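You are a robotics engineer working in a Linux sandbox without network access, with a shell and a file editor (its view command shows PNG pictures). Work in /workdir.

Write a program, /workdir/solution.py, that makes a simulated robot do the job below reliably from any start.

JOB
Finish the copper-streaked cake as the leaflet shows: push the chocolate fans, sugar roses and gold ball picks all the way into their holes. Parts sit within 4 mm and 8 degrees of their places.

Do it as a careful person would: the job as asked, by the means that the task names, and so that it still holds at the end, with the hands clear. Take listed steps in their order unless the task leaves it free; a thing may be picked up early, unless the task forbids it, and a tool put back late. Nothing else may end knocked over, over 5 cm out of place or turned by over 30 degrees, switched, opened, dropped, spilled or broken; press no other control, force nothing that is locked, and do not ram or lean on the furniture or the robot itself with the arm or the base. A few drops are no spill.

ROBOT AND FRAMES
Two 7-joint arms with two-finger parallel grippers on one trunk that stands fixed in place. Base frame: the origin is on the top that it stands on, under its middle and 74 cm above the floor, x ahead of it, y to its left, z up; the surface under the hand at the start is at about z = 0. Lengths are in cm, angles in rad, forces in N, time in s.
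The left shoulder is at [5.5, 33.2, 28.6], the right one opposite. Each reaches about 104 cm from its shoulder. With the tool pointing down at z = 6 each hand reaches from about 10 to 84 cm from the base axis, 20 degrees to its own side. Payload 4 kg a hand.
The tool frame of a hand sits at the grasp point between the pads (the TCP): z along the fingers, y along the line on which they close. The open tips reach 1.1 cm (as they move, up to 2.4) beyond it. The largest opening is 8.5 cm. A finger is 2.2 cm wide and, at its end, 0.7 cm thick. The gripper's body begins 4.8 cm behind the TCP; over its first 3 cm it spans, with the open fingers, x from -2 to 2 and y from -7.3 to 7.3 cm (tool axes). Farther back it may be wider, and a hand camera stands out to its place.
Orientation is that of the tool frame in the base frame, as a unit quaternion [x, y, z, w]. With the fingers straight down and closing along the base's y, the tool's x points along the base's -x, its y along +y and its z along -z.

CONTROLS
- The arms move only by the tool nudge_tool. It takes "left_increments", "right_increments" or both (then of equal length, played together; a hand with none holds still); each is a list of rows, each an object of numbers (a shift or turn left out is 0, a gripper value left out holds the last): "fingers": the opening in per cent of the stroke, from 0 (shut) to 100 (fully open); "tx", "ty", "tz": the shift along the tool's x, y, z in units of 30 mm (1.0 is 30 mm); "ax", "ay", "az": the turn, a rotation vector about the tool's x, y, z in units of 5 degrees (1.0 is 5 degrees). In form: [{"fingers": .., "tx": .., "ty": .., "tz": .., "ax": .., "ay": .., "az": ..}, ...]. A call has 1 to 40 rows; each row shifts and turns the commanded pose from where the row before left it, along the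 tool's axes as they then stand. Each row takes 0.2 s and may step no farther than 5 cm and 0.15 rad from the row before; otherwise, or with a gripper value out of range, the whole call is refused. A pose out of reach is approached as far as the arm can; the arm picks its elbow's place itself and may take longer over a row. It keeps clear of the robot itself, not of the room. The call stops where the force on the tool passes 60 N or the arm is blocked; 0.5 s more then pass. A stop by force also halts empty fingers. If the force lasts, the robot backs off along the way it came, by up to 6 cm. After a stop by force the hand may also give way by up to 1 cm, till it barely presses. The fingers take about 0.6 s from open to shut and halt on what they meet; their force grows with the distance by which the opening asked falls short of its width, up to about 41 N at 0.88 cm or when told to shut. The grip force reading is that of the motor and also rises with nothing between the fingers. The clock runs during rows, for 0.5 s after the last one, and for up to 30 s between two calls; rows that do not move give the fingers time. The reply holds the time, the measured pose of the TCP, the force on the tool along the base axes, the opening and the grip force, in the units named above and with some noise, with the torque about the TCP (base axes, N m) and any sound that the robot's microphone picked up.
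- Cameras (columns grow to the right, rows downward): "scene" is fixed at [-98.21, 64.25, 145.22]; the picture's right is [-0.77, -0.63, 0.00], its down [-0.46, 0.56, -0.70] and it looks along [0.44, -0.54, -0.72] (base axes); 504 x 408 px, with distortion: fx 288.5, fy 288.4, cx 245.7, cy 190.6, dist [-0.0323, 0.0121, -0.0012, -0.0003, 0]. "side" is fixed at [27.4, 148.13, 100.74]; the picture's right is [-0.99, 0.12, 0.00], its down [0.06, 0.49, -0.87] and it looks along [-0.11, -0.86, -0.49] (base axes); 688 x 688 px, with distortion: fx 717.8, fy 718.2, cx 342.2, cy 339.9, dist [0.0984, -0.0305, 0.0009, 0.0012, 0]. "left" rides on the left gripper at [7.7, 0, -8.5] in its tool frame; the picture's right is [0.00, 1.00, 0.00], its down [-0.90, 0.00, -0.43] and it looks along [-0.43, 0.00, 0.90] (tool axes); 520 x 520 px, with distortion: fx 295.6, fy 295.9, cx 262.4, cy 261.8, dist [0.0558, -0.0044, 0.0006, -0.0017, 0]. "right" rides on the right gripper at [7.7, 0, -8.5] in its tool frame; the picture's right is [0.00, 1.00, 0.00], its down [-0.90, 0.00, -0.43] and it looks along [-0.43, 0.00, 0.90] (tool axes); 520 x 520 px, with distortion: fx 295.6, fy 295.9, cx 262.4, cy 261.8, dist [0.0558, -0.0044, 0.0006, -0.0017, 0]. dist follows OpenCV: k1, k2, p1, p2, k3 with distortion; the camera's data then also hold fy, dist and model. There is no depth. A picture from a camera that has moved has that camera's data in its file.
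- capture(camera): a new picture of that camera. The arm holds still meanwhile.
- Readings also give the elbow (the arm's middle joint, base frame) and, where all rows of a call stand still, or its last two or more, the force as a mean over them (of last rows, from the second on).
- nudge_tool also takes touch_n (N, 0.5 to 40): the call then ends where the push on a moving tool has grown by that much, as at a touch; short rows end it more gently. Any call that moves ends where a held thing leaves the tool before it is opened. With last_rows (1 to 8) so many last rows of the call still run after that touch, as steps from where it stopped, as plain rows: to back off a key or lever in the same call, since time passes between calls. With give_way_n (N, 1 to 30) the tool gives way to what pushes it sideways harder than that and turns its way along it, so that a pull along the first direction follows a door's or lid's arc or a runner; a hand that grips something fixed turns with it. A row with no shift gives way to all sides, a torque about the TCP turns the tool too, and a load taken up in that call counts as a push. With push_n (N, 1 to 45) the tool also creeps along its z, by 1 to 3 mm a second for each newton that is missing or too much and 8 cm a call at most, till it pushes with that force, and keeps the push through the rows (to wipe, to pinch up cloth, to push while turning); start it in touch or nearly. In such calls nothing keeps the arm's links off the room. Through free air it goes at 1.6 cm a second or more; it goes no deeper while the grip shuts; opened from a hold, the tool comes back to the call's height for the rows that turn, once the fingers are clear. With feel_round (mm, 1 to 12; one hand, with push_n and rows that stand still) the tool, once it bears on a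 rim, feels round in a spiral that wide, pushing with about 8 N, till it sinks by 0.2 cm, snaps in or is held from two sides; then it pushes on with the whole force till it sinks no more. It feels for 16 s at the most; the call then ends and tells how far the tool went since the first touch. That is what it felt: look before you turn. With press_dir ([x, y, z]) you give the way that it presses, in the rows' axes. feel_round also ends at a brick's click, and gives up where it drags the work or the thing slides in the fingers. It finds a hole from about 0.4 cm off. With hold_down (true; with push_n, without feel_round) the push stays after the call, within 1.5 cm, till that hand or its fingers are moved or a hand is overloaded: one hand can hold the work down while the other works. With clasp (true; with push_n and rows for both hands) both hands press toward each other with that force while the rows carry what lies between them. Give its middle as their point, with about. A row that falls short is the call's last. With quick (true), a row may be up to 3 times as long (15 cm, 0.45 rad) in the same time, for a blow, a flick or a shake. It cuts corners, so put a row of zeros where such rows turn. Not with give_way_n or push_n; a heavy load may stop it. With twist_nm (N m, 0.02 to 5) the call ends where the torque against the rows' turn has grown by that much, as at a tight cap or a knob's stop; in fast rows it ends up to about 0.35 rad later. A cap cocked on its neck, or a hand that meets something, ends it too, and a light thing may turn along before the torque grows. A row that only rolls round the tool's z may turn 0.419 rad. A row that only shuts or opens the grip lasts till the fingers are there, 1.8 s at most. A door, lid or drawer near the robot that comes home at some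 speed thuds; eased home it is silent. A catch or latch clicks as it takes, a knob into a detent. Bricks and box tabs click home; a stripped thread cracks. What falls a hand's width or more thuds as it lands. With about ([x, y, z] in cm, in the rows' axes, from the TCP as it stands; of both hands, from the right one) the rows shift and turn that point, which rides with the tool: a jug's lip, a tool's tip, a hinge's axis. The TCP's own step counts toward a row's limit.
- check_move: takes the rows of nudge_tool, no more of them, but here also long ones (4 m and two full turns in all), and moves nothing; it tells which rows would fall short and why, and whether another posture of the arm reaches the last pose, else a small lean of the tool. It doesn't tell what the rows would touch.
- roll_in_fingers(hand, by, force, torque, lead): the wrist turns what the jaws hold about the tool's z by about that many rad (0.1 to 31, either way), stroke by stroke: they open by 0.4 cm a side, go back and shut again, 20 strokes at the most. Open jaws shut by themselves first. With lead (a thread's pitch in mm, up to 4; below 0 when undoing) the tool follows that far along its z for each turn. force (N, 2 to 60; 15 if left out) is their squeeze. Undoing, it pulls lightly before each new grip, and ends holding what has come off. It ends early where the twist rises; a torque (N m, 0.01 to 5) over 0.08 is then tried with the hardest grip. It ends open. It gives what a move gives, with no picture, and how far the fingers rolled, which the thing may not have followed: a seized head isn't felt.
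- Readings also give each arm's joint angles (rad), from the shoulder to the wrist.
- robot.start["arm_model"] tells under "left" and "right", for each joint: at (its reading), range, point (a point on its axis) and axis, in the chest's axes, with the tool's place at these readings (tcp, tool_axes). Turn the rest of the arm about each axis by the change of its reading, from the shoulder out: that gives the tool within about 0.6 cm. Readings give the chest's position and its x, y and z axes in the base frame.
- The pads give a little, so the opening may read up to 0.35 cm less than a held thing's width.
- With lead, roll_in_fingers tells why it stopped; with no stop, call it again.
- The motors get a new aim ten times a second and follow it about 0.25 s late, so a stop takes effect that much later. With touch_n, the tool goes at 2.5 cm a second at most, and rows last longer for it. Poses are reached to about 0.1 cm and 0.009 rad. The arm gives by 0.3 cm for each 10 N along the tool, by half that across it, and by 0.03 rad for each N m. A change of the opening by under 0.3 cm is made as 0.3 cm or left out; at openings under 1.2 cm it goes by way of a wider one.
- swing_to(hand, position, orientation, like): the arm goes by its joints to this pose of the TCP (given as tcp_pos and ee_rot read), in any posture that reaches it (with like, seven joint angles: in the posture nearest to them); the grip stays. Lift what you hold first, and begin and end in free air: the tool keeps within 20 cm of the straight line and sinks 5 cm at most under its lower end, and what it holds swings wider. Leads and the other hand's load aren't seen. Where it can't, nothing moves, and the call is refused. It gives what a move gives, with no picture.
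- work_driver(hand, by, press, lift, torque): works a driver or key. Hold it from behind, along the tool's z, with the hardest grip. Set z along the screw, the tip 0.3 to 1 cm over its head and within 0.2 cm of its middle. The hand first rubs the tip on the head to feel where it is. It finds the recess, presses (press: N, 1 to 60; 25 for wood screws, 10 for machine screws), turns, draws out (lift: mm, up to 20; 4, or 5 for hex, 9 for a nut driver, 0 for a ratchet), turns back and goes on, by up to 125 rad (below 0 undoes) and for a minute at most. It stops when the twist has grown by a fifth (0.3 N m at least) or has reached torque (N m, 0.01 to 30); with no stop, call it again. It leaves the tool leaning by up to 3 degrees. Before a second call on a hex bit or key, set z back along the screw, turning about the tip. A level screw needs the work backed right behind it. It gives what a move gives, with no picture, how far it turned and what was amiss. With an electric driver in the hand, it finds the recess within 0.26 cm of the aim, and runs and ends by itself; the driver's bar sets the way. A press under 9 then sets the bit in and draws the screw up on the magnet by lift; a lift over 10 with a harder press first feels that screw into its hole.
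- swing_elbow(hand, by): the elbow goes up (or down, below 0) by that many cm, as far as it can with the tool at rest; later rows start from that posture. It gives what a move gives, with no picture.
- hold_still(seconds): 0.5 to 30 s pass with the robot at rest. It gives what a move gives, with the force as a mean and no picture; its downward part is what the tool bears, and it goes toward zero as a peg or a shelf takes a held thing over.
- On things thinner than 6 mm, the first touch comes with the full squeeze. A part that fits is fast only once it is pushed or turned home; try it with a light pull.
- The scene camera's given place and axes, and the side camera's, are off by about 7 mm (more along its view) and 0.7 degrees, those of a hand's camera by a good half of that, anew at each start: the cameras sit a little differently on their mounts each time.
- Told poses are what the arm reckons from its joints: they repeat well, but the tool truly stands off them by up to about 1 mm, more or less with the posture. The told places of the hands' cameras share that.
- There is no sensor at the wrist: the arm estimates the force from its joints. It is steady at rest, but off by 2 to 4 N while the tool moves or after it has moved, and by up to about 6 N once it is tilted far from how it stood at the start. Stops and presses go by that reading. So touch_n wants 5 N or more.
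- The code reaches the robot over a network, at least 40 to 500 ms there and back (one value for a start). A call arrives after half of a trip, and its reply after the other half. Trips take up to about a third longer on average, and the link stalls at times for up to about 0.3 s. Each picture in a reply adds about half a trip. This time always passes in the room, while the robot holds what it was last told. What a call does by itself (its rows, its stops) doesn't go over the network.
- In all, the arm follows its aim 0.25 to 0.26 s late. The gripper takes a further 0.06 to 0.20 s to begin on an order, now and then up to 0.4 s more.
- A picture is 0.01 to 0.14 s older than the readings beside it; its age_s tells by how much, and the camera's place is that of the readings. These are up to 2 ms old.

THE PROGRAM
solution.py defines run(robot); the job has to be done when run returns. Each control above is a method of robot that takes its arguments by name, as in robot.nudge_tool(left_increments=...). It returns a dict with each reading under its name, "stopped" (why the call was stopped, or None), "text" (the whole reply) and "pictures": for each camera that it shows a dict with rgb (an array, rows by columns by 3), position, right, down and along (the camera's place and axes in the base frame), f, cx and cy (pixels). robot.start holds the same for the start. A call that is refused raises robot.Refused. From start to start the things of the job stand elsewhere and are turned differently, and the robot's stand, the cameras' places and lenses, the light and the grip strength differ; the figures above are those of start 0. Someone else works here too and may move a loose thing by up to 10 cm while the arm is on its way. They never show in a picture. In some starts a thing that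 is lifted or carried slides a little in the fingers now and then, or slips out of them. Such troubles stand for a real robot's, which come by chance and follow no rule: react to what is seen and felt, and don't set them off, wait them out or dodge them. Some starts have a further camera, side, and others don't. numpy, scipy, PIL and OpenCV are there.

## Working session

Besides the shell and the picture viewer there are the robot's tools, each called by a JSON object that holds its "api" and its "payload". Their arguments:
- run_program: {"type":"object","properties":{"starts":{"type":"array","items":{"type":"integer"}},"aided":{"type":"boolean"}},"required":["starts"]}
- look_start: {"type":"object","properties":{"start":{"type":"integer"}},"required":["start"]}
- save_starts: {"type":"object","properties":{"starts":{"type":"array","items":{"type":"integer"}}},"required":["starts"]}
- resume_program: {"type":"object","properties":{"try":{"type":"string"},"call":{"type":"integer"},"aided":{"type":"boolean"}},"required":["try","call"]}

Start 0 reads:
time: 0.0
left_tcp_pos: [6.24, 67.63, 44.38]
left_ee_rot: [0.0, 1.0, 0.0, 0.0]
left_wrist_force: [0.0, 0.0, 0.0]
left_torque: [0.0, 0.0, 0.0]
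left_width: 8.51
left_grasp_force: 0.1
left_joint angles: [-1.23, 0.08, 0.384, 1.34, -0.031, 1.726, -1.536]
left_elbow: [6.68, 36.61, 70.49]
right_tcp_pos: [37.42, 3.53, 31.37]
right_ee_rot: [0.001, 1.0, 0.0, 0.0]
right_wrist_force: [0.0, 0.0, 0.0]
right_torque: [0.0, 0.0, 0.0]
right_width: 8.51
right_grasp_force: 0.2
right_joint angles: [0.869, 0.419, 0.019, 1.302, -0.009, 1.421, 2.29]
right_elbow: [17.39, -20.31, 66.98]
chest position: [-0.0, -0.0, 28.58]
chest axes: [[1.0, -0.0004, 0.0], [0.0004, 1.0, 0.0], [0.0, 0.0, 1.0]]
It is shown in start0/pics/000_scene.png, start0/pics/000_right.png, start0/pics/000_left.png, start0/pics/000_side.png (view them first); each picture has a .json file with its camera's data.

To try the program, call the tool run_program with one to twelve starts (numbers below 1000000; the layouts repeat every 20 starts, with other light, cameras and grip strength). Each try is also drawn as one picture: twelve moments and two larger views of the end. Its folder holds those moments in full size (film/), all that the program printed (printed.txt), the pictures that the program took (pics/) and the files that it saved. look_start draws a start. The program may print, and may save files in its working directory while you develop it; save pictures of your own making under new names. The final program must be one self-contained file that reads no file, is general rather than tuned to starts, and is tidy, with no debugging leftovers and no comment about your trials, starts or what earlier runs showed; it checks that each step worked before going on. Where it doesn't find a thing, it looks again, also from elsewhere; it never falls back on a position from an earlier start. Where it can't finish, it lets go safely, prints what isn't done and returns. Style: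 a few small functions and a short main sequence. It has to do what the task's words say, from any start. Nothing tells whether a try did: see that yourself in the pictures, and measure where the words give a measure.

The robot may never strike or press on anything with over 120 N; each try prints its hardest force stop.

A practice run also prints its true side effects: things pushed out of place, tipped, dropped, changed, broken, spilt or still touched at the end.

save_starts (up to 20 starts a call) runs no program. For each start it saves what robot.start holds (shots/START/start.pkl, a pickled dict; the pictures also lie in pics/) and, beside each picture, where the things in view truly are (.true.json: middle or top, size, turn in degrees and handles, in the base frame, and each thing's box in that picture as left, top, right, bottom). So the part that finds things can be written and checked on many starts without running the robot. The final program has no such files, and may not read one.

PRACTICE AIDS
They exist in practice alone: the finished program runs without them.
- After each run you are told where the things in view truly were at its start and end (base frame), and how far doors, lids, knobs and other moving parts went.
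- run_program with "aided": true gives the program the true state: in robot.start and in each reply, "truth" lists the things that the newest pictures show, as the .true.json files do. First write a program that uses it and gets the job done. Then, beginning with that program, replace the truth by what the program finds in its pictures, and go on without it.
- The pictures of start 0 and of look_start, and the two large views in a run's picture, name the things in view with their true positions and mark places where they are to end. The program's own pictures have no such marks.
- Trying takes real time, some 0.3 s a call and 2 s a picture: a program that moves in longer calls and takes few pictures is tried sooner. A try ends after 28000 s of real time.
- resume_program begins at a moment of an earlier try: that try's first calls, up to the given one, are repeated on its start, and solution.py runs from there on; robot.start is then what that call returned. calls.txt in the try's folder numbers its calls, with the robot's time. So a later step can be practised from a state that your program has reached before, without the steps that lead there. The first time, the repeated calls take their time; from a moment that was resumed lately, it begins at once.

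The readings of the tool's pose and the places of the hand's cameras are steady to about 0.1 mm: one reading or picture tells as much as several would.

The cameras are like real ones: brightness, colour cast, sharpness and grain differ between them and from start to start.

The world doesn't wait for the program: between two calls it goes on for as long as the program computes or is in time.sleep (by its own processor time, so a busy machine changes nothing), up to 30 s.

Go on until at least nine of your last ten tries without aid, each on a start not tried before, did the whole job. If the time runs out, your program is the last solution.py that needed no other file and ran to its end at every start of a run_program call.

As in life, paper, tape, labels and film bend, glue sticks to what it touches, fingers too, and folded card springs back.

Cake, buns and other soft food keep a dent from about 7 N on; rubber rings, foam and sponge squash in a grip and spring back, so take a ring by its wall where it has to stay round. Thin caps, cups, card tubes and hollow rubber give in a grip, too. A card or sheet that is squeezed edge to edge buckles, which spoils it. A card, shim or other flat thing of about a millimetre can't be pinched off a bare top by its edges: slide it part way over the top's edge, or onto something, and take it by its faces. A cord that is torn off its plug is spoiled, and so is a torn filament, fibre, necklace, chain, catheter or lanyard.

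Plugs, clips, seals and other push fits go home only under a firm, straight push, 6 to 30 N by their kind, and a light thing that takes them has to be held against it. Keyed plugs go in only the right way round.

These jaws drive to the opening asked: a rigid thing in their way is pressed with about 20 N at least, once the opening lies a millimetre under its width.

```bash
cd /workdir && ls -laR . | head -50 && cat start0/pics/*.json; nproc; free -g; python3 -c "import sys,numpy,scipy,cv2;print(sys.version,numpy.__version__,scipy.__version__,cv2.__version__)"
```

```text
.:
total 16
drwxr-xr-x  4 agent agent 4096 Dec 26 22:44 .
drwxr-xr-x 22 root  root  4096 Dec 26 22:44 ..
drwxr-xr-x  2 agent agent 4096 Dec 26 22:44 pics
drwxr-xr-x  3 agent agent 4096 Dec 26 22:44 start0

./pics:
total 8
drwxr-xr-x 2 agent agent 4096 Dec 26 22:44 .
drwxr-xr-x 4 agent agent 4096 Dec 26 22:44 ..

./start0:
total 12
drwxr-xr-x 3 agent agent 4096 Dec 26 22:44 .
drwxr-xr-x 4 agent agent 4096 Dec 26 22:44 ..
drwxr-xr-x 2 agent agent 4096 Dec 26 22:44 pics

./start0/pics:
total 1776
drwxr-xr-x 2 agent agent   4096 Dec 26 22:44 .
drwxr-xr-x 3 agent agent   4096 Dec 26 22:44 ..
-rw-r--r-- 1 agent agent    272 Jan  1  1970 000_left.json
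-rw-r--r-- 1 agent agent 350180 Jan  1  1970 000_left.png
-rw-r--r-- 1 agent agent    270 Jan  1  1970 000_right.json
-rw-r--r-- 1 agent agent 363694 Jan  1  1970 000_right.png
-rw-r--r-- 1 agent agent    278 Jan  1  1970 000_scene.json
-rw-r--r-- 1 agent agent 321658 Jan  1  1970 000_scene.png
-rw-r--r-- 1 agent agent    273 Jan  1  1970 000_side.json
-rw-r--r-- 1 agent agent 751239 Jan  1  1970 000_side.png
{"position": [-1.41, 67.64, 52.86], "right": [0.0009, 1.0, -0.001], "down": [0.9029, -0.0003, 0.4299], "along": [0.4299, -0.0013, -0.9029], "f": 295.6, "cx": 262.4, "cy": 261.8, "fy": 295.9, "dist": [0.0558, -0.0044, 0.0006, -0.0017, 0], "model": "radial", "age_s": 0.032}{"position": [29.73, 3.54, 39.79], "right": [0.0027, 1.0, -0.0005], "down": [0.9033, -0.0022, 0.429], "along": [0.429, -0.0016, -0.9033], "f": 295.6, "cx": 262.4, "cy": 261.8, "fy": 295.9, "dist": [0.0558, -0.0044, 0.0006, -0.0017, 0], "model": "radial", "age_s": 0.042}{"position": [-98.21, 64.25, 145.22], "right": [-0.7735, -0.6337, 0.0], "down": [-0.4556, 0.5561, -0.6951], "along": [0.4405, -0.5377, -0.7189], "f": 288.5, "cx": 245.7, "cy": 190.6, "fy": 288.4, "dist": [-0.0323, 0.0121, -0.0012, -0.0003, 0], "model": "radial", "age_s": 0.081}{"position": [27.4, 148.13, 100.74], "right": [-0.9924, 0.123, 0.0], "down": [0.0606, 0.4884, -0.8705], "along": [-0.1071, -0.8639, -0.4922], "f": 717.8, "cx": 342.2, "cy": 339.9, "fy": 718.2, "dist": [0.0984, -0.0305, 0.0009, 0.0012, 0], "model": "radial", "age_s": 0.062}2
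               total        used        free      shared  buff/cache   available
Mem:               3           0           3           0           0           3
Swap:              0           0           0
3.13.15 (main, Aug  5 2026, 12:25:43) [GCC 15.3.0] 2.3.5 1.16.1 4.12.0
```

View /workdir/start0/pics/000_scene.png

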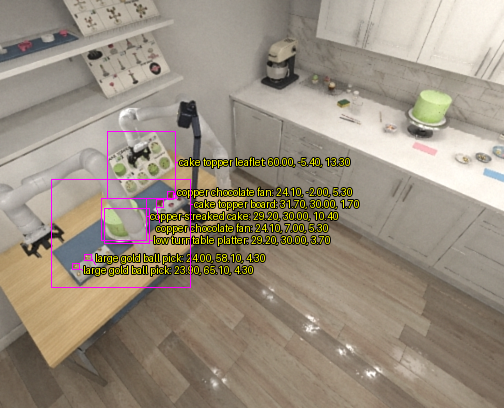

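View /workdir/start0/pics/000_right.png

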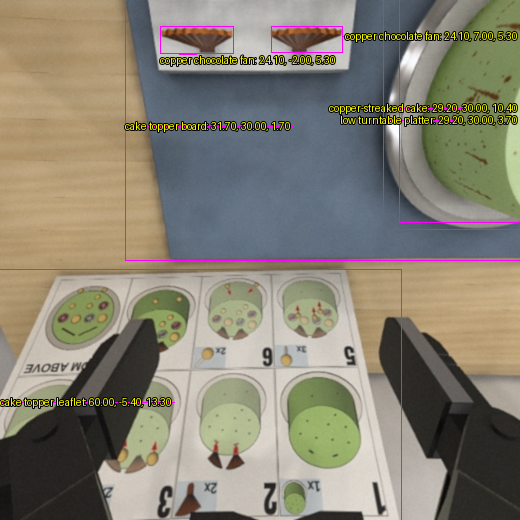

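View /workdir/start0/pics/000_left.png

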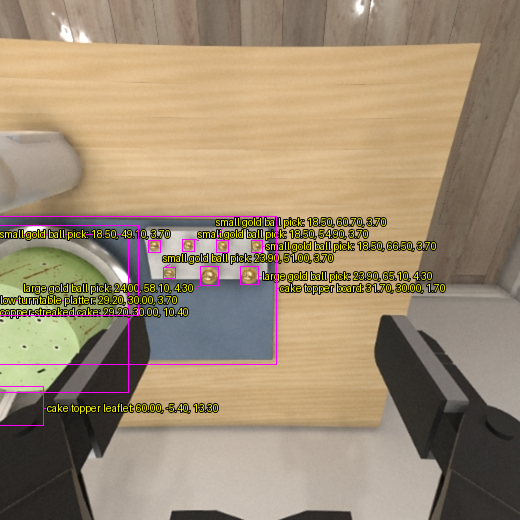

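View /workdir/start0/pics/000_side.png

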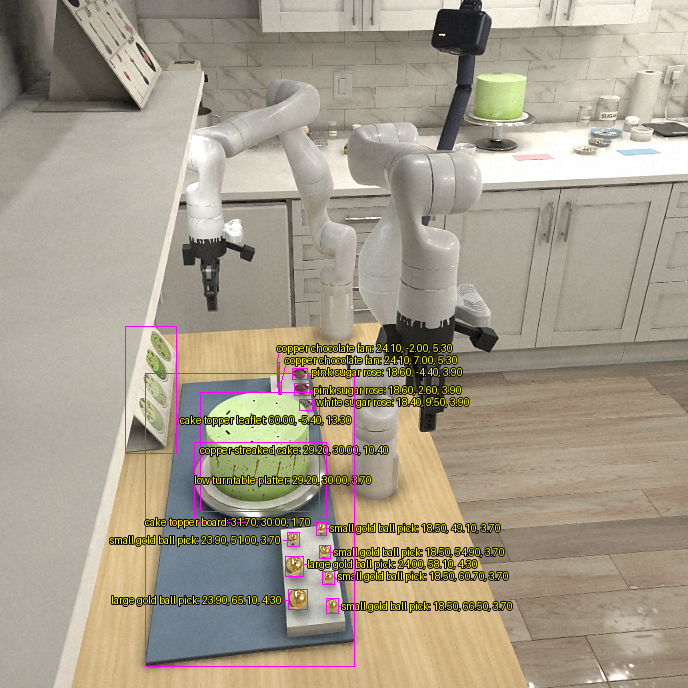

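{"api": "save_starts", "payload": {"starts": [0,1,2,3,4,5,6,7,8,9]}}

```text
shots/0: start.pkl, pics/000_scene.true.json, pics/000_right.true.json, pics/000_left.true.json, pics/000_side.true.json
shots/1: start.pkl, pics/000_scene.true.json, pics/000_right.true.json, pics/000_left.true.json, pics/000_side.true.json
shots/2: start.pkl, pics/000_scene.true.json, pics/000_right.true.json, pics/000_left.true.json, pics/000_side.true.json
shots/3: start.pkl, pics/000_scene.true.json, pics/000_right.true.json, pics/000_left.true.json, pics/000_side.true.json
shots/4: start.pkl, pics/000_scene.true.json, pics/000_right.true.json, pics/000_left.true.json, pics/000_side.true.json
shots/5: start.pkl, pics/000_scene.true.json, pics/000_right.true.json, pics/000_left.true.json, pics/000_side.true.json
shots/6: start.pkl, pics/000_scene.true.json, pics/000_right.true.json, pics/000_left.true.json, pics/000_side.true.json
shots/7: start.pkl, pics/000_scene.true.json, pics/000_right.true.json, pics/000_left.true.json, pics/000_side.true.json
shots/8: start.pkl, pics/000_scene.true.json, pics/000_right.true.json, pics/000_left.true.json, pics/000_side.true.json
shots/9: start.pkl, pics/000_scene.true.json, pics/000_right.true.json, pics/000_left.true.json, pics/000_side.true.json
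```

```bash
cd /workdir && ls shots/0 shots/0/pics && cat shots/0/pics/000_side.true.json && python3 -c "
import pickle
s=pickle.load(open('shots/0/start.pkl','rb'))
for k,v in s.items():
    if k=='pictures':
        for c,p in v.items(): print(c,{a:(b if a!='rgb' else b.shape) for a,b in p.items()})
    else: print(k,repr(v))
"
```

```text
shots/0:
pics
start.pkl

shots/0/pics:
000_left.json
000_left.png
000_left.true.json
000_right.json
000_right.png
000_right.true.json
000_scene.json
000_scene.png
000_scene.true.json
000_side.json
000_side.png
000_side.true.json
{"time_s": 0.0, "things": [{"name": "copper-streaked cake", "centre": [29.2, 30.0, 10.4], "size": [24.4, 24.4, 12.3], "yaw": -90.0, "tilt": 0, "foot_top_z": [4.2, 16.5], "box": [200, 392, 319, 511]}, {"name": "copper chocolate fan", "centre": [24.1, 7.0, 5.3], "size": [5.8, 0.4, 7.8], "yaw": -90.0, "tilt": 2, "foot_top_z": [1.4, 9.2], "box": [278, 382, 281, 394]}, {"name": "copper chocolate fan", "centre": [24.1, -2.0, 5.3], "size": [5.8, 0.4, 7.8], "yaw": -90.0, "tilt": 2, "foot_top_z": [1.4, 9.2], "box": [277, 362, 279, 387]}, {"name": "large gold ball pick", "centre": [23.9, 65.1, 4.3], "size": [3.2, 3.2, 5.8], "yaw": -90.0, "tilt": 2, "foot_top_z": [1.3, 7.3], "box": [288, 589, 307, 609]}, {"name": "large gold ball pick", "centre": [24.0, 58.1, 4.3], "size": [3.2, 3.2, 5.8], "yaw": -90.0, "tilt": 2, "foot_top_z": [1.3, 7.3], "box": [285, 556, 303, 576]}, {"name": "white sugar rose", "centre": [18.4, 9.5, 3.9], "size": [3.3, 3.3, 5.0], "yaw": -90.0, "tilt": 2, "foot_top_z": [1.4, 6.5], "box": [299, 399, 312, 410]}, {"name": "pink sugar rose", "centre": [18.6, 2.6, 3.9], "size": [3.3, 3.3, 5.0], "yaw": -90.0, "tilt": 2, "foot_top_z": [1.3, 6.5], "box": [294, 383, 309, 395]}, {"name": "pink sugar rose", "centre":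 [18.6, -4.4, 3.9], "size": [3.3, 3.3, 5.0], "yaw": -90.0, "tilt": 2, "foot_top_z": [1.3, 6.5], "box": [292, 368, 307, 379]}, {"name": "small gold ball pick", "centre": [23.9, 51.0, 3.7], "size": [2.0, 2.0, 4.6], "yaw": -90.0, "tilt": 2, "foot_top_z": [1.4, 6.1], "box": [287, 532, 299, 546]}, {"name": "small gold ball pick", "centre": [18.5, 49.1, 3.7], "size": [2.0, 2.0, 4.6], "yaw": -90.0, "tilt": 2, "foot_top_z": [1.4, 6.1], "box": [316, 522, 326, 535]}, {"name": "small gold ball pick", "centre": [18.5, 54.9, 3.7], "size": [2.0, 2.0, 4.6], "yaw": -90.0, "tilt": 3, "foot_top_z": [1.3, 6.1], "box": [319, 545, 330, 558]}, {"name": "small gold ball pick", "centre": [18.5, 60.7, 3.7], "size": [2.0, 2.0, 4.6], "yaw": -90.0, "tilt": 2, "foot_top_z": [1.4, 6.1], "box": [322, 571, 334, 584]}, {"name": "small gold ball pick", "centre": [18.5, 66.5, 3.7], "size": [2.0, 2.0, 4.6], "yaw": -90.0, "tilt": 2, "foot_top_z": [1.4, 6.1], "box": [326, 598, 338, 613]}, {"name": "cake topper leaflet", "centre": [60.0, -5.4, 13.3], "size": [42.0, 19.3, 26.5], "yaw": -89.0, "tilt": 0, "foot_top_z": [0.0, 26.5], "box": [125, 326, 176, 453]}, {"name": "low turntable platter", "centre": [29.2, 30.0, 3.7], "handles": [[16.0, 30.0, 3.7]], "moves": "turns", "axis": [0.0, 0.0, 1.0], "pivot": [29.2, 30.0, 3.7], "now": -0.0, "shut_open": [0.0, 360.0], "box": [194, 442, 326, 519]}, {"name": "cake topper board", "centre": [31.7, 30.0, 1.7], "size": [80.0, 33.0, 3.4], "yaw": -90.0, "tilt": 0, "foot_top_z": [0.0, 3.4], "box": [145, 373, 354, 666]}]}stopped None
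text 'time: 0.0\nleft_tcp_pos: [6.24, 67.63, 44.38]\nleft_ee_rot: [0.0, 1.0, 0.0, 0.0]\nleft_wrist_force: [0.0, 0.0, 0.0]\nleft_torque: [0.0, 0.0, 0.0]\nleft_width: 8.51\nleft_grasp_force: 0.1\nleft_joint angles: [-1.23, 0.08, 0.384, 1.34, -0.031, 1.726, -1.536]\nleft_elbow: [6.68, 36.61, 70.49]\nright_tcp_pos: [37.42, 3.53, 31.37]\nright_ee_rot: [0.001, 1.0, 0.0, 0.0]\nright_wrist_force: [0.0, 0.0, 0.0]\nright_torque: [0.0, 0.0, 0.0]\nright_width: 8.51\nright_grasp_force: 0.2\nright_joint angles: [0.869, 0.419, 0.019, 1.302, -0.009, 1.421, 2.29]\nright_elbow: [17.39, -20.31, 66.98]\nchest position: [-0.0, -0.0, 28.58]\nchest axes: [[1.0, -0.0004, 0.0], [0.0004, 1.0, 0.0], [0.0, 0.0, 1.0]]'
time 0.0
left_tcp_pos [6.24, 67.63, 44.38]
left_ee_rot [0.0, 1.0, 0.0, 0.0]
left_wrist_force [0.0, 0.0, 0.0]
left_torque [0.0, 0.0, 0.0]
left_width 8.51
left_grasp_force 0.1
left_joint angles [-1.23, 0.08, 0.384, 1.34, -0.031, 1.726, -1.536]
left_elbow [6.68, 36.61, 70.49]
right_tcp_pos [37.42, 3.53, 31.37]
right_ee_rot [0.001, 1.0, 0.0, 0.0]
right_wrist_force [0.0, 0.0, 0.0]
right_torque [0.0, 0.0, 0.0]
right_width 8.51
right_grasp_force 0.2
right_joint angles [0.869, 0.419, 0.019, 1.302, -0.009, 1.421, 2.29]
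right_elbow [17.39, -20.31, 66.98]
chest position [-0.0, -0.0, 28.58]
chest axes [[1.0, -0.0004, 0.0], [0.0004, 1.0, 0.0], [0.0, 0.0, 1.0]]
scene {'position': array([-98.21,  64.25, 145.22]), 'right': array([-0.7735, -0.6337,  0.    ]), 'down': array([-0.4556,  0.5561, -0.6951]), 'along': array([ 0.4405, -0.5377, -0.7189]), 'f': 288.5, 'cx': 245.7, 'cy': 190.6, 'fy': 288.4, 'dist': array([-0.0323,  0.0121, -0.0012, -0.0003,  0.    ]), 'model': 'radial', 'age_s': 0.081, 'rgb': (408, 504, 3)}
right {'position': array([29.73,  3.54, 39.79]), 'right': array([ 2.7e-03,  1.0e+00, -5.0e-04]), 'down': array([ 0.9033, -0.0022,  0.429 ]), 'along': array([ 0.429 , -0.0016, -0.9033]), 'f': 295.6, 'cx': 262.4, 'cy': 261.8, 'fy': 295.9, 'dist': array([ 0.0558, -0.0044,  0.0006, -0.0017,  0.    ]), 'model': 'radial', 'age_s': 0.042, 'rgb': (520, 520, 3)}
left {'position': array([-1.41, 67.64, 52.86]), 'right': array([ 9.e-04,  1.e+00, -1.e-03]), 'down': array([ 9.029e-01, -3.000e-04,  4.299e-01]), 'along': array([ 0.4299, -0.0013, -0.9029]), 'f': 295.6, 'cx': 262.4, 'cy': 261.8, 'fy': 295.9, 'dist': array([ 0.0558, -0.0044,  0.0006, -0.0017,  0.    ]), 'model': 'radial', 'age_s': 0.032, 'rgb': (520, 520, 3)}
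side {'position': array([ 27.4 , 148.13, 100.74]), 'right': array([-0.9924,  0.123 ,  0.    ]), 'down': array([ 0.0606,  0.4884, -0.8705]), 'along': array([-0.1071, -0.8639, -0.4922]), 'f': 717.8, 'cx': 342.2, 'cy': 339.9, 'fy': 718.2, 'dist': array([ 0.0984, -0.0305,  0.0009,  0.0012,  0.    ]), 'model': 'radial', 'age_s': 0.062, 'rgb': (688, 688, 3)}
arm_model {'left': {'at': [-1.22976, 0.08011, 0.38345, 1.34129, -0.03072, 1.72648, -1.53502], 'range': [[-3.05433, 3.05433], [-2.19911, 2.19911], [-3.05433, 3.05433], [0.03491, 2.53073], [-3.05433, 3.05433], [-2.04204, 2.04204], [-3.05433, 3.05433]], 'point': [[6.0, 33.0, -12.83], [5.49, 33.18, 0.0], [5.46, 34.98, 20.97], [6.66, 36.59, 41.93], [6.54, 57.2, 45.13], [6.18, 67.66, 46.76], [6.2, 67.65, 30.02]], 'axis': [[0.0, 0.0, -1.0], [-0.9424, 0.3345, 0.0], [0.0268, 0.0754, 0.9968], [-0.9987, -0.0412, 0.0299], [-0.0361, 0.9873, 0.1545], [-0.9993, -0.0365, -0.0005], [0.0005, -0.0004, -1.0]], 'slides': [False, False, False, False, False, False, False], 'tcp': [6.21, 67.64, 15.81], 'tool_axes': [[-1.0, -0.0008, -0.0005], [-0.0008, 1.0, -0.0004], [0.0005, -0.0004, -1.0]]}, 'right': {'at': [0.86952, 0.4187, 0.0185, 1.30167, -0.00785, 1.4214, 2.28917], 'range': [[-3.05433, 3.05433], [-2.19911, 2.19911], [-3.05433, 3.05433], [0.03491, 2.53073], [-3.05433, 3.05433], [-2.04204, 2.04204], [-3.05433, 3.05433]], 'point': [[6.0, -33.0, -12.83], [6.41, -33.35, 0.0], [12.42, -27.22, 19.22], [17.46, -20.27, 38.44], [30.56, -4.35, 35.33], [37.45, 3.54, 33.75], [37.43, 3.56, 17.0]], 'axis': [[0.0, 0.0, 1.0], [-0.764, 0.6452, 0.0], [-0.2624, -0.3106, -0.9136], [-0.7529, 0.6581, -0.0076], [-0.6516, -0.7438, 0.149], [-0.7522, 0.659, 0.0003], [0.0003, 0.0, 1.0]], 'slides': [False, False, False, False, False, False, False], 'tcp': [37.42, 3.56,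 2.8], 'tool_axes': [[-1.0, 0.0011, 0.0003], [0.0011, 1.0, 0.0], [-0.0003, 0.0, -1.0]]}}
```

{"api": "save_starts", "payload": {"starts": [10,11,12,13,14,15,16,17,18,19]}}

```text
shots/10: start.pkl, pics/000_scene.true.json, pics/000_right.true.json, pics/000_left.true.json, pics/000_side.true.json
shots/11: start.pkl, pics/000_scene.true.json, pics/000_right.true.json, pics/000_left.true.json, pics/000_side.true.json
shots/12: start.pkl, pics/000_scene.true.json, pics/000_right.true.json, pics/000_left.true.json, pics/000_side.true.json
shots/13: start.pkl, pics/000_scene.true.json, pics/000_right.true.json, pics/000_left.true.json, pics/000_side.true.json
shots/14: start.pkl, pics/000_scene.true.json, pics/000_right.true.json, pics/000_left.true.json, pics/000_side.true.json
shots/15: start.pkl, pics/000_scene.true.json, pics/000_right.true.json, pics/000_left.true.json, pics/000_side.true.json
shots/16: start.pkl, pics/000_scene.true.json, pics/000_right.true.json, pics/000_left.true.json, pics/000_side.true.json
shots/17: start.pkl, pics/000_scene.true.json, pics/000_right.true.json, pics/000_left.true.json, pics/000_side.true.json
shots/18: start.pkl, pics/000_scene.true.json, pics/000_right.true.json, pics/000_left.true.json, pics/000_side.true.json
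shots/19: start.pkl, pics/000_scene.true.json, pics/000_right.true.json, pics/000_left.true.json, pics/000_side.true.json
```

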